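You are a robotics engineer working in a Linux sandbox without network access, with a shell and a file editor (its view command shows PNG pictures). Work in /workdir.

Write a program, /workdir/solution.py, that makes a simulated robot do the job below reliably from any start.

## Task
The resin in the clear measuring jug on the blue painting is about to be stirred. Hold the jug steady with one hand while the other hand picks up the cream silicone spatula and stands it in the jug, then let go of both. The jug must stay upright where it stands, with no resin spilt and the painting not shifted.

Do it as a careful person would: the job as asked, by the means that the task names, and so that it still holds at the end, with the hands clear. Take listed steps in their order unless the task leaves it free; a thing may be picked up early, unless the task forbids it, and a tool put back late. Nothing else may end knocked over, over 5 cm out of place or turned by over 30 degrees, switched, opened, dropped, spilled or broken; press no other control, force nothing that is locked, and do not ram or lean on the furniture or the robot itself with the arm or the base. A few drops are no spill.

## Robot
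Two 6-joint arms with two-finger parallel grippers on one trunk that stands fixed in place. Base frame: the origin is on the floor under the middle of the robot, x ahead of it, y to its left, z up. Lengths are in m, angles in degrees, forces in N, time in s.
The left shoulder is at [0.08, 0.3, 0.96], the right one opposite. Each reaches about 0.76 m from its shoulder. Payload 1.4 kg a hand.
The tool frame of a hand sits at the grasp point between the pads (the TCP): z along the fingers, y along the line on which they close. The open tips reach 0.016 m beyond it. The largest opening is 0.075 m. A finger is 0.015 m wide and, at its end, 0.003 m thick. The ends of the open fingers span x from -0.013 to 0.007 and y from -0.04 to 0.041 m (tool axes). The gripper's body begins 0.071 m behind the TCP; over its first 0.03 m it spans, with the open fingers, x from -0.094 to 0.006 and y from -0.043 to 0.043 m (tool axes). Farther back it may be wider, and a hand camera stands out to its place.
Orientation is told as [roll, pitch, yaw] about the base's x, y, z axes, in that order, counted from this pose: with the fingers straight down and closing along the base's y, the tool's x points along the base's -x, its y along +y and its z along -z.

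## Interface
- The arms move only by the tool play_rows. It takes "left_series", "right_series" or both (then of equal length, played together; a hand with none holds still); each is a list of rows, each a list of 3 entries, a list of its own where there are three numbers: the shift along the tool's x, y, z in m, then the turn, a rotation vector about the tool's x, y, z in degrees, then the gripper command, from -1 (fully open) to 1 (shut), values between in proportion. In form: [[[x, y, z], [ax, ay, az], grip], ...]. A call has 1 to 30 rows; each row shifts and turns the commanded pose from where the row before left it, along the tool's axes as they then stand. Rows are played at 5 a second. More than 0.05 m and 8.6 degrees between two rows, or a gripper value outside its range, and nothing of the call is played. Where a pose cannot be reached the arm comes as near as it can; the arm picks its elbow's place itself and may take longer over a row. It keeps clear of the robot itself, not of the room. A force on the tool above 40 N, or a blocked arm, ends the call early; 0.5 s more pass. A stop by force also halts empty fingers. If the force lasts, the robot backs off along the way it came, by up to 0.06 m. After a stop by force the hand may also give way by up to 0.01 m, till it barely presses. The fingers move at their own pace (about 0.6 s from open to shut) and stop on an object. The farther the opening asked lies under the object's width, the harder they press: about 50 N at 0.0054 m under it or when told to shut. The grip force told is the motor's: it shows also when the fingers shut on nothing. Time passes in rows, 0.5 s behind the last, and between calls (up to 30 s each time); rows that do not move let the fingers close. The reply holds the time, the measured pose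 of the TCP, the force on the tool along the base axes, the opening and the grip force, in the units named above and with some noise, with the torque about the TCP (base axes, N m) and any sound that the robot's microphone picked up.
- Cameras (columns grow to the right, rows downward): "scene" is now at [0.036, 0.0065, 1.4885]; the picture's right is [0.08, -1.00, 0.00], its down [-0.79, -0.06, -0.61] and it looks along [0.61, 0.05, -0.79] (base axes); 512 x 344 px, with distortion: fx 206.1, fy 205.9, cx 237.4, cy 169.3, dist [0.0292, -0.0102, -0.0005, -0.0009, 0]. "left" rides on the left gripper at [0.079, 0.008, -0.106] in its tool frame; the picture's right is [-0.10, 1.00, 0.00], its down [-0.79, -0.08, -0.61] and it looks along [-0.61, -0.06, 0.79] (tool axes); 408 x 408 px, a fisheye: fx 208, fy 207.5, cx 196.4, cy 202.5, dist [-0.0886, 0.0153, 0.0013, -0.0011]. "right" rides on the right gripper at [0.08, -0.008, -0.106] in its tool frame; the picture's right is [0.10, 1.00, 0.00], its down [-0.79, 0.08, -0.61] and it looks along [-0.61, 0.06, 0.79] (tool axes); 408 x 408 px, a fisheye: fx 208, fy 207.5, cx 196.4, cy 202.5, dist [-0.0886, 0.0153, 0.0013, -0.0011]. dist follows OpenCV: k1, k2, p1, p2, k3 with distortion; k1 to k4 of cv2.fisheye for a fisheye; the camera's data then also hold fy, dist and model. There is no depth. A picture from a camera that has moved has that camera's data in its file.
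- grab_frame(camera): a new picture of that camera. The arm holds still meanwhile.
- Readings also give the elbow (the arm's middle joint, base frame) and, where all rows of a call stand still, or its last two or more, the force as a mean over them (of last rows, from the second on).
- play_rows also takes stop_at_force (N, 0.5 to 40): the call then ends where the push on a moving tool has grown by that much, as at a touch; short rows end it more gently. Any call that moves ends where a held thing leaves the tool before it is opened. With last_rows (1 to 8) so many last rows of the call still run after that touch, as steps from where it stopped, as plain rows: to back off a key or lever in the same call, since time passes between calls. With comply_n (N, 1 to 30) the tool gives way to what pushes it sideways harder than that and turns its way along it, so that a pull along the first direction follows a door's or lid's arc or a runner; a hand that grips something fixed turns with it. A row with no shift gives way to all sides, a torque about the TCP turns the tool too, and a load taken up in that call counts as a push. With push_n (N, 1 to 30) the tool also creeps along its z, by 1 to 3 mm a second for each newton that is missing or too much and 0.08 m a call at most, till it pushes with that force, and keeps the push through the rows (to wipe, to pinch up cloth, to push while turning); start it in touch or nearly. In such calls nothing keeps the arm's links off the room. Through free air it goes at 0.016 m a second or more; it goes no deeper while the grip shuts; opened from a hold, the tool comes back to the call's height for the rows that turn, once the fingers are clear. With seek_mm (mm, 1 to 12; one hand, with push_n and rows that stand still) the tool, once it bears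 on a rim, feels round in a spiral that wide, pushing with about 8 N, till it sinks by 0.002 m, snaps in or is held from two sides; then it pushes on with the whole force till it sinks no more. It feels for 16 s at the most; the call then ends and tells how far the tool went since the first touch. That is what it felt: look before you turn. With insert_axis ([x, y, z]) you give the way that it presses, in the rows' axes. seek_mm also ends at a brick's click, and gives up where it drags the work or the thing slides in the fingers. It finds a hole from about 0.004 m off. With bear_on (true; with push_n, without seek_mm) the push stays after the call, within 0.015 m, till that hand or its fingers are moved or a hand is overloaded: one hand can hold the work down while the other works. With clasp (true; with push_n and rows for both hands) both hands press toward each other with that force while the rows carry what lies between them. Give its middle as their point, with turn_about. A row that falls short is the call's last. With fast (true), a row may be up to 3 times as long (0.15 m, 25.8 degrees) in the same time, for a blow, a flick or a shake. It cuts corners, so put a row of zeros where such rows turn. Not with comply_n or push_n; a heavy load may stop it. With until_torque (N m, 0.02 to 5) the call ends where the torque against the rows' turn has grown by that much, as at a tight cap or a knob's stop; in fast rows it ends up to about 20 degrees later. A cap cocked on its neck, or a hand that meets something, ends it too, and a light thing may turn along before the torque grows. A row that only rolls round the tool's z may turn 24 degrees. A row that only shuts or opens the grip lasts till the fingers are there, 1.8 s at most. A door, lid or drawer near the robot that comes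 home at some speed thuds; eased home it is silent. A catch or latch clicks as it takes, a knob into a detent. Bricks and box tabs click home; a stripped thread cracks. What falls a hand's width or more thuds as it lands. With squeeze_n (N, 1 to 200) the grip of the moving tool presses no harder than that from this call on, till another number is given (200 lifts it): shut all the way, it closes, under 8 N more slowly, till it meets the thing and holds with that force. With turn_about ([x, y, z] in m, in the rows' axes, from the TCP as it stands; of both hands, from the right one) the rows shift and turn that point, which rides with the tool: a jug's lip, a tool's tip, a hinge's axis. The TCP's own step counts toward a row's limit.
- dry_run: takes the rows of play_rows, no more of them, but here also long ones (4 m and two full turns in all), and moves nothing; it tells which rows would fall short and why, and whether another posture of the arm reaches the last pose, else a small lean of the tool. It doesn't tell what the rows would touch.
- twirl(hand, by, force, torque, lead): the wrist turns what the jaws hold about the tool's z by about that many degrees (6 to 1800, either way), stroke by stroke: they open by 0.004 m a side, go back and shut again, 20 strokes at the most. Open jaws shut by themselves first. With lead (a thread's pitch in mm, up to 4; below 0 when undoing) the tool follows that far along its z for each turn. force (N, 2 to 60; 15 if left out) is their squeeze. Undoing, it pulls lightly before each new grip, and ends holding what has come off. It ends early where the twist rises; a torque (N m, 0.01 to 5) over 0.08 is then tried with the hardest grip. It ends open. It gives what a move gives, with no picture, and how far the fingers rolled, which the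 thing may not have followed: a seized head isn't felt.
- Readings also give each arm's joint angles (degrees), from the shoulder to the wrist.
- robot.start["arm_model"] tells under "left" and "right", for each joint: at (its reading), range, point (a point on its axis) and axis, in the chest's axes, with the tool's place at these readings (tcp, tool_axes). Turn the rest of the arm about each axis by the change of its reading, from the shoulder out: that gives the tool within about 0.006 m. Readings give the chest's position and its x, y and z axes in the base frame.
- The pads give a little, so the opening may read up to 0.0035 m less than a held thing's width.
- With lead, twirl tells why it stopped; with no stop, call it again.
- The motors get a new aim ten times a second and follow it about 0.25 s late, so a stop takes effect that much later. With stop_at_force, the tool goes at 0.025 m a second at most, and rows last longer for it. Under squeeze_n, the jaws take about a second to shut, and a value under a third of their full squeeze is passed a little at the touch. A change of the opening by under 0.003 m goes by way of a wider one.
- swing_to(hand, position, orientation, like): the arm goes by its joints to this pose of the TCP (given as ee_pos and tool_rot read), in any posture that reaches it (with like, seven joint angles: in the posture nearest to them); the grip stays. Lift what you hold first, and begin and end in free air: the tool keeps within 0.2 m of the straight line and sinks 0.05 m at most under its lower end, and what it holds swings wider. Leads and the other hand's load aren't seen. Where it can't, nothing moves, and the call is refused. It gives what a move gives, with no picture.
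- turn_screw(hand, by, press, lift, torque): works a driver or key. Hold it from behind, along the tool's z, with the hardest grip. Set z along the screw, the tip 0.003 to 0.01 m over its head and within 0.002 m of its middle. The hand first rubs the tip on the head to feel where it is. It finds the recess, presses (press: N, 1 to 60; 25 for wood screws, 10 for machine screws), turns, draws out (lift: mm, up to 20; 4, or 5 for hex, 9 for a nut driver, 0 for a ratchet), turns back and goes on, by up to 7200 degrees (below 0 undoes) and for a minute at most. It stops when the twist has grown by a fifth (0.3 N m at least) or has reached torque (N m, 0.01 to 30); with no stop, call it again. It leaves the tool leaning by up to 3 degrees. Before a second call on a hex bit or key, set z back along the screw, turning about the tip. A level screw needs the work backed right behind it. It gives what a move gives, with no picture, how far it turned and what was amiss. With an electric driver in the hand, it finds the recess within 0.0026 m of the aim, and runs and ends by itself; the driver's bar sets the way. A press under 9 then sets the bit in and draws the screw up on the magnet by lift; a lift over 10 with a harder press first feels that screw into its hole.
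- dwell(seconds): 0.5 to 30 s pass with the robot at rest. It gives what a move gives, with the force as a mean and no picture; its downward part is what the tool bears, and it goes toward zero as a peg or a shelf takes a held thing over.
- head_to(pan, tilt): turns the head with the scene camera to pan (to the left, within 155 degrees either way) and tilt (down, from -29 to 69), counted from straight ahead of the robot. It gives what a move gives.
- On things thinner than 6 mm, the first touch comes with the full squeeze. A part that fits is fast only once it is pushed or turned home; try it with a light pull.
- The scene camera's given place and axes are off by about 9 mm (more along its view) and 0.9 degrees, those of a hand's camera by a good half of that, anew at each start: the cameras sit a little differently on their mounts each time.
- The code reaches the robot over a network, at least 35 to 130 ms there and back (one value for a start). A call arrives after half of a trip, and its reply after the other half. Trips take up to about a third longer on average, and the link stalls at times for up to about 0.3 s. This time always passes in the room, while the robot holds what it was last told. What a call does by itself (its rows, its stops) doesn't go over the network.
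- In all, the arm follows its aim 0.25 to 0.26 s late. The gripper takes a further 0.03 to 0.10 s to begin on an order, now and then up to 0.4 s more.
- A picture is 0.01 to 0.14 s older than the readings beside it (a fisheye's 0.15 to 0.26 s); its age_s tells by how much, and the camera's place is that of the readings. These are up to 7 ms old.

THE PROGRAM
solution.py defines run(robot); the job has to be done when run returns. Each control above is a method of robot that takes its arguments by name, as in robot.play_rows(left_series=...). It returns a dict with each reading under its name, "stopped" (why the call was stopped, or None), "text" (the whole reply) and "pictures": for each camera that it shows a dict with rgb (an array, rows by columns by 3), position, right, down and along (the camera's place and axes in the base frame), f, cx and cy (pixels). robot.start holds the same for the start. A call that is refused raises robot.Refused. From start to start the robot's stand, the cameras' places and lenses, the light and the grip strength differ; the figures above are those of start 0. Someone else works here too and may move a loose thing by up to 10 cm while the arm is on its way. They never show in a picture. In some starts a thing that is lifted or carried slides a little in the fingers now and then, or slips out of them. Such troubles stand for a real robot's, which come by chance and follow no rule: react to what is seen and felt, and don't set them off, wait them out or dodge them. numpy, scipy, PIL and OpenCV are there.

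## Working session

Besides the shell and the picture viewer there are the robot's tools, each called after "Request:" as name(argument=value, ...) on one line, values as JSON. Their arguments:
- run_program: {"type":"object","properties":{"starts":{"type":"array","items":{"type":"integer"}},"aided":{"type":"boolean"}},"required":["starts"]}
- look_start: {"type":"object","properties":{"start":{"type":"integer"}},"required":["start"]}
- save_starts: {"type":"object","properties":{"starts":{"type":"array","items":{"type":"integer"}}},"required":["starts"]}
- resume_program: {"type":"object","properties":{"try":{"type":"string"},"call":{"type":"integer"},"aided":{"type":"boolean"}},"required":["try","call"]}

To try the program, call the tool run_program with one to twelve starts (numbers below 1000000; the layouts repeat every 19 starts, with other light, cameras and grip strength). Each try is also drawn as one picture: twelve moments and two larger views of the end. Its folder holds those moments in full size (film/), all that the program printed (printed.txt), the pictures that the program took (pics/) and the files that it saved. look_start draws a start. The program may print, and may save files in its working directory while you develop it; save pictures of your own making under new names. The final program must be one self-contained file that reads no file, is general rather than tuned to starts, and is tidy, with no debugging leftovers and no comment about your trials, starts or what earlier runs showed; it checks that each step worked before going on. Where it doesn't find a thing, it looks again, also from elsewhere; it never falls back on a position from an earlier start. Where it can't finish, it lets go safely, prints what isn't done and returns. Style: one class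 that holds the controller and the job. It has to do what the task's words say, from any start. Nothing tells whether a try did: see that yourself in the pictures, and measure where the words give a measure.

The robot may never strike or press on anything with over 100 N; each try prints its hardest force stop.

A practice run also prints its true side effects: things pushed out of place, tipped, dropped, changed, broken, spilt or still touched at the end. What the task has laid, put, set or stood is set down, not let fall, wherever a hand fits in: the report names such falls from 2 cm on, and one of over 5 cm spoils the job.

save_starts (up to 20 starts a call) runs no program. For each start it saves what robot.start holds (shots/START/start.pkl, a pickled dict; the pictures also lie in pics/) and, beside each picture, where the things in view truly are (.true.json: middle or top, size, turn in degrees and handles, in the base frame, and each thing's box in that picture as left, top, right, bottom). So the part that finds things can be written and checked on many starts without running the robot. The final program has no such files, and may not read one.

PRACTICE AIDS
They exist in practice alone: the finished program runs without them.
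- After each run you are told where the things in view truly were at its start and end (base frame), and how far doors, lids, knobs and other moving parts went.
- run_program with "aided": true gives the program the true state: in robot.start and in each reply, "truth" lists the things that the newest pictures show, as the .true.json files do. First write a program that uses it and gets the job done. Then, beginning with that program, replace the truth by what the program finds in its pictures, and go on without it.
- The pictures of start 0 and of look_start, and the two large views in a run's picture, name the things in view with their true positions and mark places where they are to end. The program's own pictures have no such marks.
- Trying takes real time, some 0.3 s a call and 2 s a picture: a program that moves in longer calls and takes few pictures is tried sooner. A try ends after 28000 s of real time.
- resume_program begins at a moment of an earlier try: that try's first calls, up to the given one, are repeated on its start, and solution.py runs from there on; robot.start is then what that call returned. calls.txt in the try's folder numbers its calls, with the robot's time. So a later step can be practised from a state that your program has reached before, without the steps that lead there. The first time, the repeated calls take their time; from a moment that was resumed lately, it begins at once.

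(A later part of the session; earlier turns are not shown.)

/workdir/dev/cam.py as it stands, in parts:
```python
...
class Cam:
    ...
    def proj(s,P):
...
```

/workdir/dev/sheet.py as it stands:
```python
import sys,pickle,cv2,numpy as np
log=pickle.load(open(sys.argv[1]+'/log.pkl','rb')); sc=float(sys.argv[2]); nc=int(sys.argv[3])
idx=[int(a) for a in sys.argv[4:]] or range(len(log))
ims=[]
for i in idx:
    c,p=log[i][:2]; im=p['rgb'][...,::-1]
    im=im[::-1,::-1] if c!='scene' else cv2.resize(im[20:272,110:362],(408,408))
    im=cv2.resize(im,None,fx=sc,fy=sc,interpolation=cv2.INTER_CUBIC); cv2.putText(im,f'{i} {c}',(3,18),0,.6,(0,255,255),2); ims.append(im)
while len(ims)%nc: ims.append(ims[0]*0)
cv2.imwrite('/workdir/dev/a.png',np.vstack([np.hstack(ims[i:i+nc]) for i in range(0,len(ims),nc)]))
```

```bash
cd /workdir; cat runs/008_start0/detail.txt | cut -c1-230; grep -h "right jaw 0 " runs/008_*/detail.txt; ls runs/008_start0
```

```text
left go [0.2863 0.3001 1.0048] err [ 0.3  0.2 -3.1] [0.  0.7 0. ] q [  0.   0.   0. 100.  81.  90.  -0.] F [-2.8, -0.7, -3.1] w 0.0749 stop None t 1.6
right go [ 0.2864 -0.3002  1.0046] err [-1.  -0.4 -3.3] [-0.   0.7  0. ] q [  0.   0.   0. 100.  81.  90.  -0.] F [-0.8, 1.0, -2.5] w 0.0749 stop None t 3.2
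left swing [0.33 0.28 1.08] margin 31 err [-1.8  2.2  2.6] [  5. -24.   0. 106.  58.  93.   4.] None
right swing [ 0.33 -0.3   1.1 ] margin 32 err [-1.7 -0.1  4.9] [ -0. -27.   0. 105.  56.  90.   0.] None
   >> silicone spatula [0.518, 0.2, 0.942] yaw -90.0 tilt 90 [0.938, 0.947]
   >> measuring jug [0.591, -0.059, 1.009] yaw -89.0 tilt 0 [0.938, 1.079]
right jaw 0.04 {} -> 0.04 0.0 F [1.6, -1.0, 2.9] None
right swing [ 0.4369 -0.1478  1.15  ] margin 35 err [-3.5 -1.1 -1.2] [21.  0.  0. 77. 53. 87. -2.] None
   >> measuring jug [0.591, -0.059, 1.009] yaw -89.0 tilt 0 [0.938, 1.079]
right swing [ 0.4913 -0.1225  1.18  ] margin 19 err [ 1.9 -0.6  3.7] [22. 23.  0. 39. 68. 87. -2.] None
   >> measuring jug [0.591, -0.059, 1.009] yaw -89.0 tilt 0 [0.938, 1.079]
right swing [ 0.5693 -0.1636  1.129 ] margin 55 err [ 2.7  4.9 -9. ] [ 8. 17.  0. 77. 22. 63. -5.] None
   >> measuring jug [0.591, -0.059, 1.009] yaw -89.0 tilt 0 [0.938, 1.079]
right swing [ 0.6024 -0.1413  1.099 ] margin 52 err [-2.7 -4.2  6.4] [ 9. 22.  0. 74. 18. 64. -4.] None
   >> measuring jug [0.591, -0.059, 1.009] yaw -89.0 tilt 0 [0.938, 1.079]
right go [ 0.6273 -0.1245  1.074 ] err [-2.6  0.6  1.6] [ 0.1 -0.1  0.2] q [11. 29.  0. 71. 14. 66. -3.] F [-0.7, 0.3, 0.7] w 0.04 stop None t 20.7
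right    [ 0.6273 -0.1245  1.074 ] err [ 0.6  0.7 -1.3] [ 0.  -0.   0.1] q [11. 30.  0. 71. 14. 66. -3.] F [-5.7, -1.3, -1.0] w 0.04 stop None t 21.5
right    [ 0.6273 -0.1245  1.074 ] err [1.9 0.4 4.5] [-0.  -0.6 -0.1] q [11. 30.  0. 70. 14. 66. -3.] F [-5.6, -1.8, -2.6] w 0.04 stop None t 22.4
right    [ 0.6273 -0.1245  1.074 ] err [ 1.3 -0.3  1.1] [-0.1 -0.3 -0.1] q [11. 30.  0. 70. 14. 66. -3.] F [-0.4, 0.5, -0.6] w 0.04 stop None t 23.2
right jaw 0 {'squeeze_n': 10} -> 0.0073 41.7 F [-3.4, -0.1, 0.9] None
   >> measuring jug [0.591, -0.059, 1.008] yaw -89.0 tilt 0 [0.938, 1.079]
left swing [0.436 0.2   1.052] margin 34 err [-1.1 -2.6  2.1] [ 18.   5.   0.  86.  54. 100.  15.] None
left jaw 0.05 {} -> 0.0499 0.0 F [-2.8, 2.0, -2.2] None
   >> silicone spatula [0.518, 0.2, 0.942] yaw -90.0 tilt 90 [0.937, 0.946]
   ! left hand out of reach, approached as far as the arm can: row 28 (row 28: joint 6 at its end (1 is at the shoulder); short by 0.005 m and 3.0 degrees)
left swing [0.356 0.26  1.002] margin -18 err [25.1  2.3 -5.1] [ -17.  -25.    0.  154.   -1.   26. -118.] None
   ! left hand out of reach, approached as far as the arm can: row 1 (row 1: joint 6 at its end (1 is at the shoulder); short by 0.008 m and 3.0 degrees)
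left go [0.3816 0.2479 0.9531] err [-0.2 12.5 38.4] [-3.7 11.5  5.9] q [ -17.  -24.    0.  156.   -8.   26. -118.] F [-1.8, 2.0, 2.9] w 0.0499 stop None t 38.4
   >> silicone spatula [0.518, 0.2, 0.942] yaw -90.0 tilt 90 [0.937, 0.946]
left go [0.3988 0.2239 0.9475] err [-0.4 -2.   0.7] [-0.6  0.1 -0.3] q [  -8.    1.    0.  165.  -55.   29. -116.] F [-0.9, 2.2, 4.9] w 0.0499 stop None t 39.8
left    [0.3988 0.2239 0.9475] err [-0.3 -1.  -0.5] [-0.  -0.4 -0.1] q [  -9.    2.    0.  165.  -55.   29. -117.] F [-0.9, 0.3, 1.0] w 0.0499 stop None t 40.6
   >> silicone spatula [0.518, 0.2, 0.942] yaw -90.0 tilt 90 [0.937, 0.946]
left go [0.4177 0.1976 0.9414] err [-2.   0.6 -4.9] [0.5 0.3 0.1] q [  -2.    8.    0.  163.  -62.   36. -114.] F [-2.3, 2.0, -1.6] w 0.0499 stop None t 42.3
left    [0.4177 0.1976 0.9414] err [ 0.5  0.9 -2.3] [0.1 0.1 0.1] q [  -2.    8.    0.  162.  -62.   36. -113.] F [-1.6, 0.5, -0.3] w 0.0499 stop None t 43.2
left    [0.4177 0.1976 0.9414] err [ 0.3 -0.9  0.1] [ 0.1 -0.   0. ] q [  -1.    8.    0.  162.  -62.   36. -113.] F [-0.4, 0.7, -2.9] w 0.0499 stop None t 44.0
left jaw 0 {'squeeze_n': 30} -> 0.0075 33.0 F [-0.9, 0.4, 0.4] None
   >> silicone spatula [0.518, 0.196, 0.947] yaw -91.0 tilt 91 [0.934, 0.96]
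left go [0.4177 0.1976 0.9814] err [-1.7  0.1 -6.8] [-0.1  1.3  0.2] q [  -2.   -5.    0.  160.  -45.   36. -112.] F [2.0, -1.3, -2.3] w 0.0075 stop None t 48.1
   >> silicone spatula [0.515, 0.195, 0.979] yaw -91.0 tilt 91 [0.967, 0.991]
left swing [0.4177 0.1976 1.1114] margin 2 err [-3.2 -0.4 -0.2] [  -1.  -26.    0.  137.   -0.   36. -115.] None
   >> silicone spatula [0.513, 0.196, 1.117] yaw -91.0 tilt 92 [1.102, 1.132]
left swing [0.3708 0.0793 1.2827] margin 54 err [-2.6 -4.2 -6.9] [ 36. -29.   0. 121. -21.  90.  -3.] None
   >> silicone spatula [0.432, 0.035, 1.211] yaw -41.0 tilt 53 [1.118, 1.304]
left swing [0.4764 0.0043 1.2846] margin 62 err [-6.4  1.8 15.9] [36.  1.  0. 83. -2. 90.  0.] None
   >> silicone spatula [0.52, -0.031, 1.223] yaw -37.0 tilt 42 [1.116, 1.329]
left go [ 0.5085 -0.0184  1.236 ] err [-0.8  0.9  2.2] [-0.2  0.3  0.1] q [35. 11.  0. 77.  5. 90.  0.] F [-3.0, 2.2, -2.9] w 0.0075 stop None t 60.2
left    [ 0.5085 -0.0184  1.236 ] err [-0.1  0.3  2.6] [-0.3  0.1  0.1] q [35. 11.  0. 77.  4. 90.  0.] F [0.4, -1.1, 0.3] w 0.0075 stop None t 61.1
   >> silicone spatula [0.547, -0.047, 1.15] yaw -37.0 tilt 32 [1.034, 1.267]
   >> measuring jug [0.591, -0.059, 1.008] yaw -89.0 tilt 0 [0.938, 1.078]
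left go [ 0.5313 -0.0346  1.1758] err [-0.9 -0.9  2.4] [-0.2  0.  -0.4] q [35. 17.  0. 77.  4. 90.  0.] F [3.7, -1.9, 3.2] w 0.0075 stop None t 63.0
left    [ 0.5313 -0.0346  1.1758] err [0.7 0.6 1.3] [-0.1 -0.2  0.1] q [35. 17.  0. 78.  3. 90. -0.] F [-4.2, 1.5, -2.6] w 0.0075 stop None t 63.8
   >> silicone spatula [0.564, -0.057, 1.085] yaw -37.0 tilt 26 [0.965, 1.205]
left go [ 0.533  -0.0358  1.1538] err [ 0.3 -0.5  1.1] [-0.  -0.1 -0. ] q [35. 17.  0. 82. -2. 90. -0.] F [0.3, -0.2, 1.9] w 0.0075 stop None t 65.7
   >> silicone spatula [0.566, -0.058, 1.062] yaw -37.0 tilt 26 [0.942, 1.183]
   >> measuring jug [0.591, -0.059, 1.008] yaw -89.0 tilt 0 [0.938, 1.078]
left jaw 0.03 {} -> 0.0296 0.1 F [-0.5, 0.3, 1.6] None
   >> silicone spatula [0.563, -0.057, 1.056] yaw -37.0 tilt 28 [0.937, 1.175]
left jaw 0.06 {} -> 0.0595 0.0 F [-1.9, 1.3, -0.1] None
left go [0.4529 0.0208 1.1893] err [ 5.4 -2.2 -0.1] [-0.3 -0.4 -0.1] q [35. -3.  0. 98.  2. 90. -0.] F [3.3, -1.4, 1.7] w 0.0595 stop None t 71.1
   >> silicone spatula [0.563, -0.057, 1.056] yaw -36.0 tilt 28 [0.937, 1.175]
right jaw 0.03 {} -> 0.0302 0.0 F [-0.9, 0.3, -0.3] None
right go [ 0.6125 -0.1351  1.1209] err [  4.3   1.7 -13.4] [-0.6  1.  -0.2] q [10. 28.  0. 64. 23. 66. -2.] F [-1.7, 0.2, -2.8] w 0.0302 stop None t 74.3
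right swing [ 0.42 -0.28  1.14] margin 39 err [ 1.1 -1.9  8.5] [ -6. -11.   0.  91.  48.  64. -19.] None
left swing [0.36 0.24 1.14] margin 43 err [-2.9  1.9  0.4] [ -0. -27.   0. 105.  45.  65. -16.] None
   >> silicone spatula [0.563, -0.057, 1.056] yaw -36.0 tilt 28 [0.938, 1.175]
   >> measuring jug [0.591, -0.059, 1.009] yaw -90.0 tilt 0 [0.938, 1.079]
right jaw 0 {'squeeze_n': 10} -> 0.0073 41.7 F [-3.4, -0.1, 0.9] None
right jaw 0 {'squeeze_n': 10} -> 0.0172 6.5 F [-3.1, -0.5, 0.6] None
right jaw 0 {'squeeze_n': 10} -> 0.0045 13.0 F [3.2, 0.4, 2.2] None
right jaw 0 {'squeeze_n': 10} -> 0.0052 11.7 F [-3.9, -1.4, 0.7] None
right jaw 0 {'squeeze_n': 10} -> 0.0073 10.9 F [-0.7, -1.1, 1.9] None
right jaw 0 {'squeeze_n': 10} -> 0.0031 14.1 F [-3.7, -0.4, -0.1] None
right jaw 0 {'squeeze_n': 10} -> 0.0029 13.5 F [-4.2, -1.7, -0.2] None
right jaw 0 {'squeeze_n': 10} -> 0.0079 20.3 F [-4.4, 0.0, 0.7] None
right jaw 0 {'squeeze_n': 10} -> 0.016 12.8 F [-2.2, -0.8, -0.4] None
right jaw 0 {'squeeze_n': 10} -> 0.0053 7.5 F [-0.1, -0.1, -0.4] None
calls.txt
detail.txt
film
film.png
log.pkl
pics
printed.txt
solution.py
```

```bash
cd /workdir; python dev/sheet.py runs/008_start0 0.8 6
```

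```text
(no output)
```

View /workdir/dev/a.png

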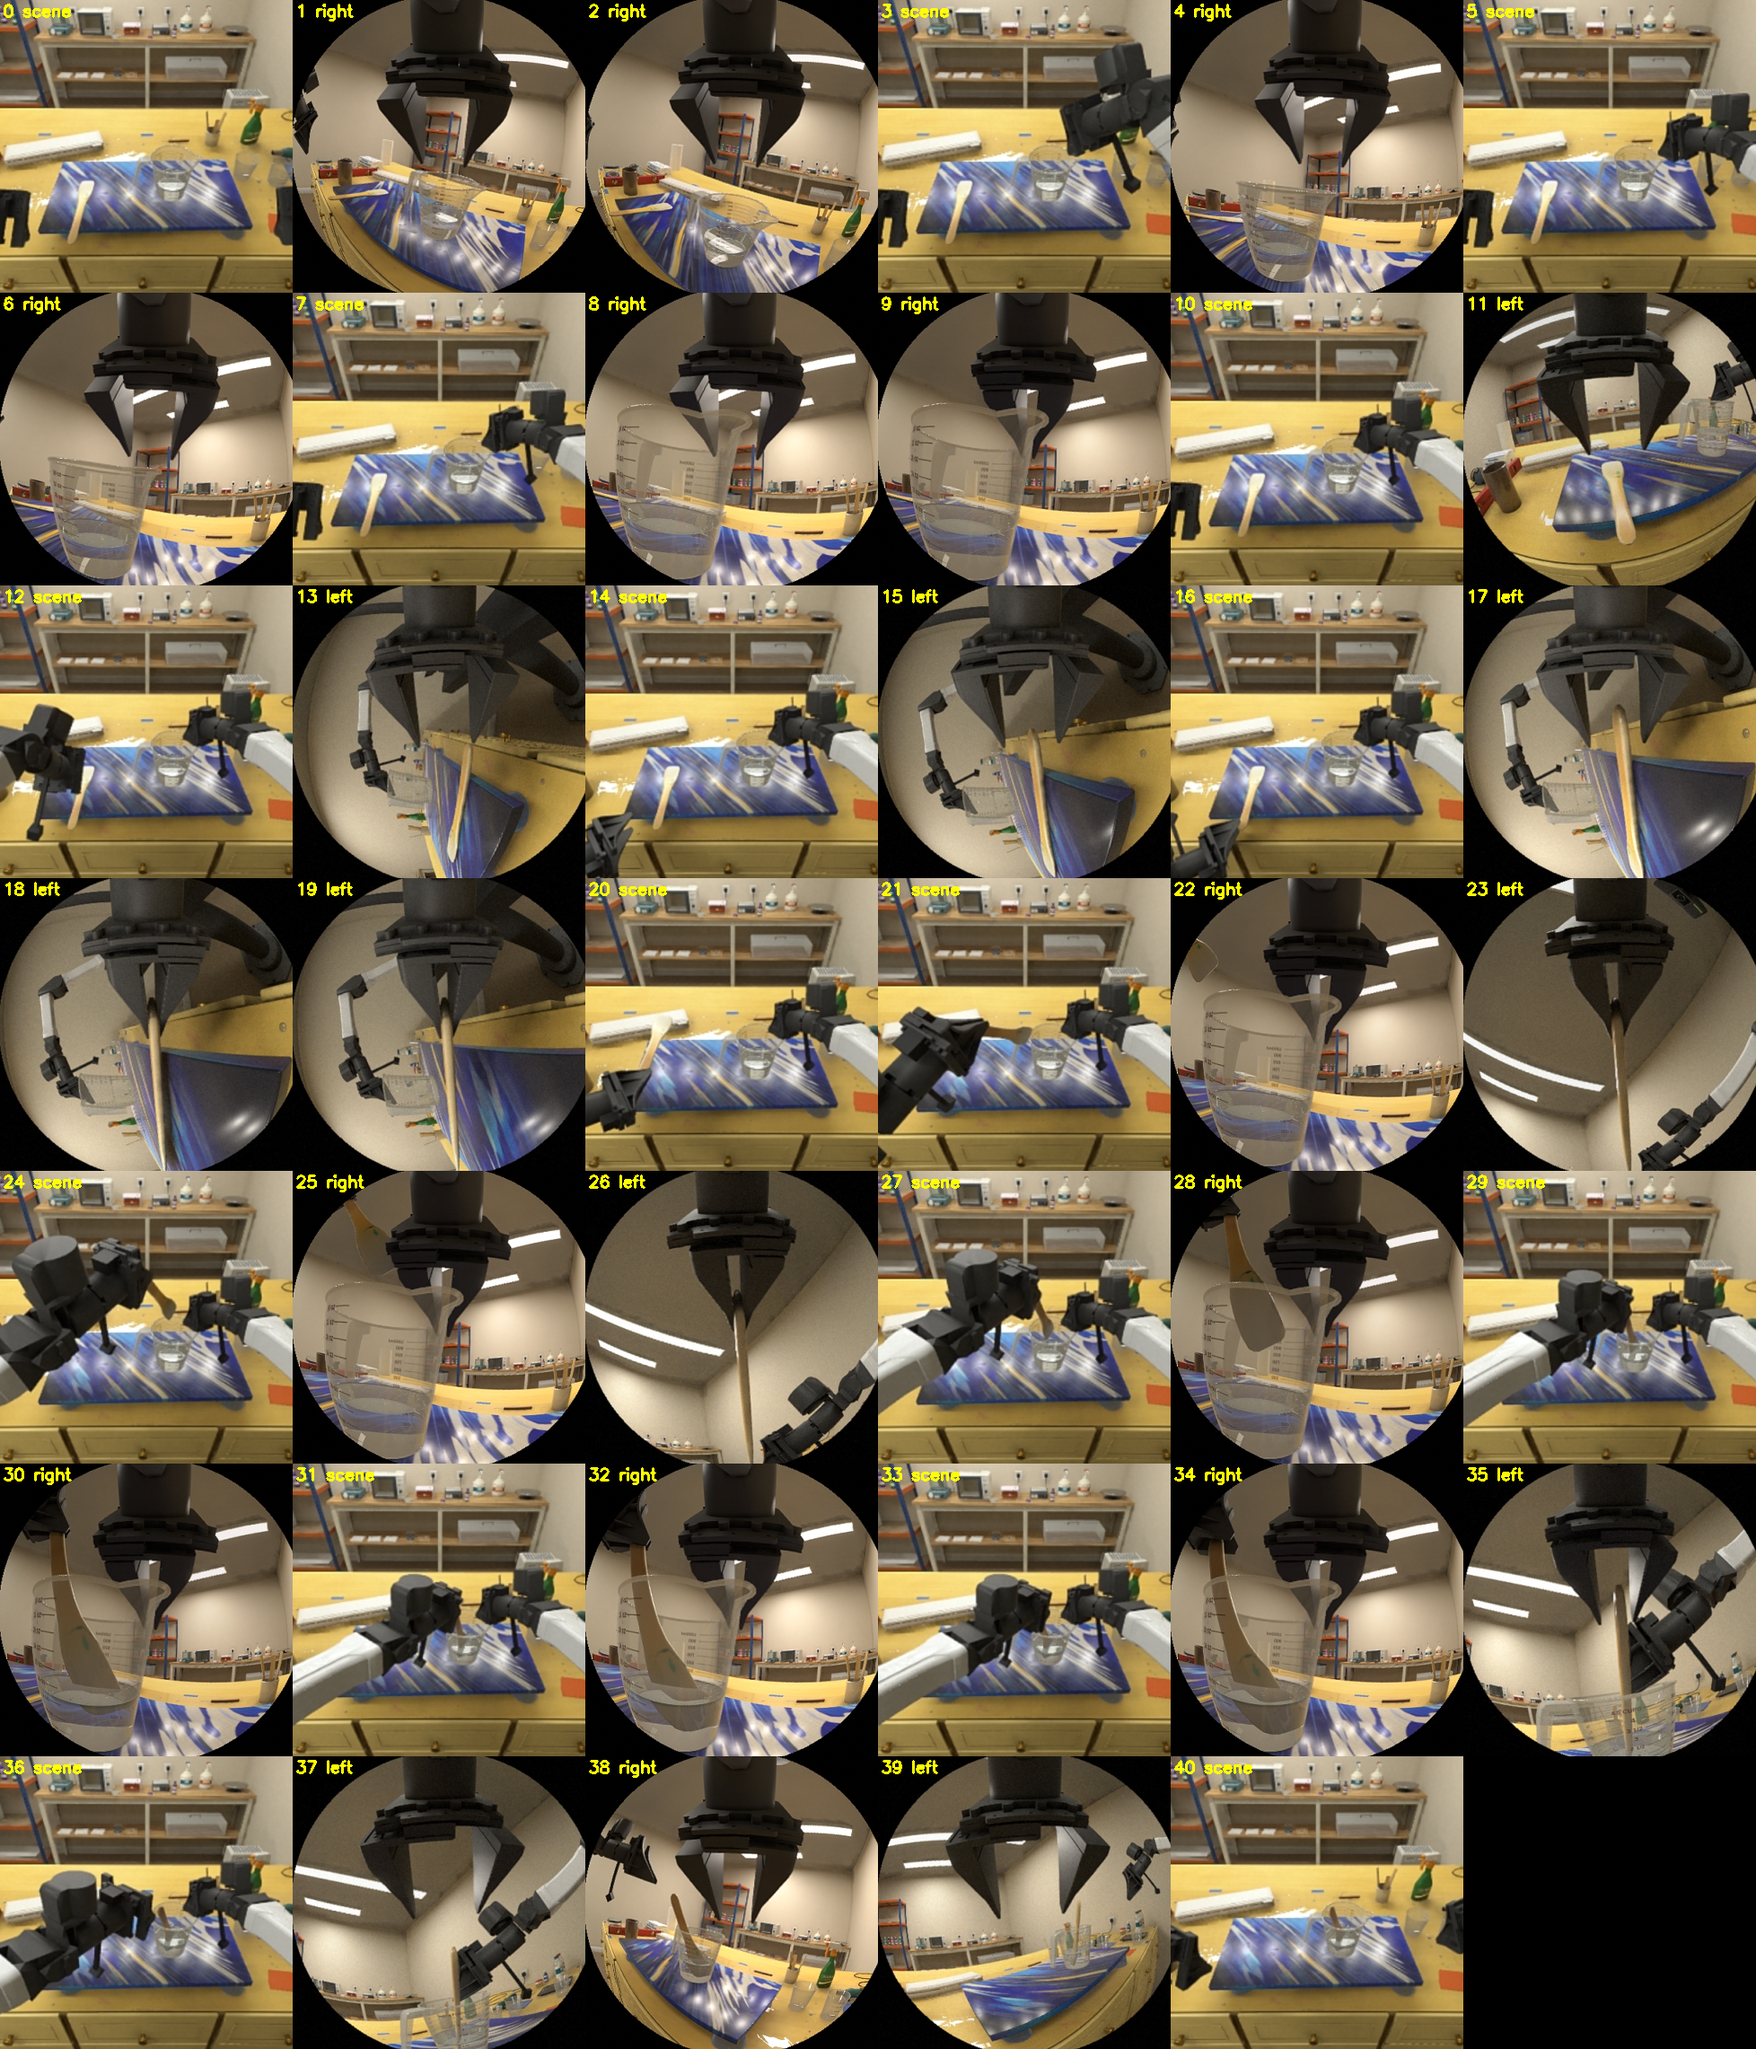

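```bash
cd /workdir; cat > dev/v1.py <<'E'
import pickle,cv2,numpy as np,sys
sys.path.insert(0,'dev')
from cam import *
ims=[]
for s in (0,2,3,4,6,7,8,9,10,11,12,13):
    log=pickle.load(open(f'runs/008_start{s}/log.pkl','rb'))
    c=Cam(log[0][1]); t={x['name']:x for x in log[0][3]}
    j=t['measuring jug']['centre']; uv=c.proj(np.array([j[0],j[1]+0.09,0.97])).astype(int)
    im=c.rgb[uv[1]-55:uv[1]+55,uv[0]-100:uv[0]+100,::-1]
    im=cv2.resize(im,None,fx=3,fy=3,interpolation=cv2.INTER_CUBIC); cv2.putText(im,f'{s} f={c.K[0,0]:.0f}',(3,18),0,.6,(0,0,255),2); ims.append(im)
cv2.imwrite('dev/a.png',np.vstack([np.hstack(ims[i:i+3]) for i in range(0,12,3)]))
print(log[0][3])
E
python dev/v1.py
```

```text
[{'name': 'measuring jug', 'centre': [0.591, -0.109, 1.009], 'size': [0.207, 0.129, 0.14], 'yaw': -89.0, 'tilt': 0, 'foot_top_z': [0.938, 1.079], 'handles': [[0.59, -0.022, 1.028]]}, {'name': 'silicone spatula', 'centre': [0.518, 0.15, 0.942], 'size': [0.048, 0.008, 0.244], 'yaw': -90.0, 'tilt': 90, 'foot_top_z': [0.938, 0.947]}, {'name': 'jug', 'top': [0.591, -0.126, 0.942], 'size': [0.064, 0.064], 'yaw': -89.0}, {'name': 'stand cup', 'centre': [0.499, -0.323, 0.89], 'size': [0.073, 0.073, 0.06], 'yaw': -70.0, 'tilt': 180, 'foot_top_z': [0.86, 0.92]}, {'name': 'stand cup', 'centre': [0.502, 0.189, 0.89], 'size': [0.073, 0.073, 0.06], 'yaw': -50.0, 'tilt': 180, 'foot_top_z': [0.86, 0.92]}, {'name': 'notched spreader', 'centre': [0.521, -0.496, 0.861], 'size': [0.1, 0.082, 0.002], 'yaw': -98.0, 'tilt': 0, 'foot_top_z': [0.86, 0.862]}, {'name': 'stoneware spatula pot', 'centre': [0.58, 0.47, 0.923], 'size': [0.092, 0.09, 0.125], 'yaw': -90.0, 'tilt': 0, 'foot_top_z': [0.86, 0.985]}, {'name': 'pour painting', 'centre': [0.602, -0.046, 0.929], 'size': [0.61, 0.305, 0.018], 'yaw':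 -88.0, 'tilt': 0, 'foot_top_z': [0.92, 0.938]}, {'name': 'mixing cup', 'centre': [0.5, -0.65, 0.906], 'size': [0.084, 0.084, 0.092], 'yaw': -90.0, 'tilt': 0, 'foot_top_z': [0.86, 0.952]}]
```

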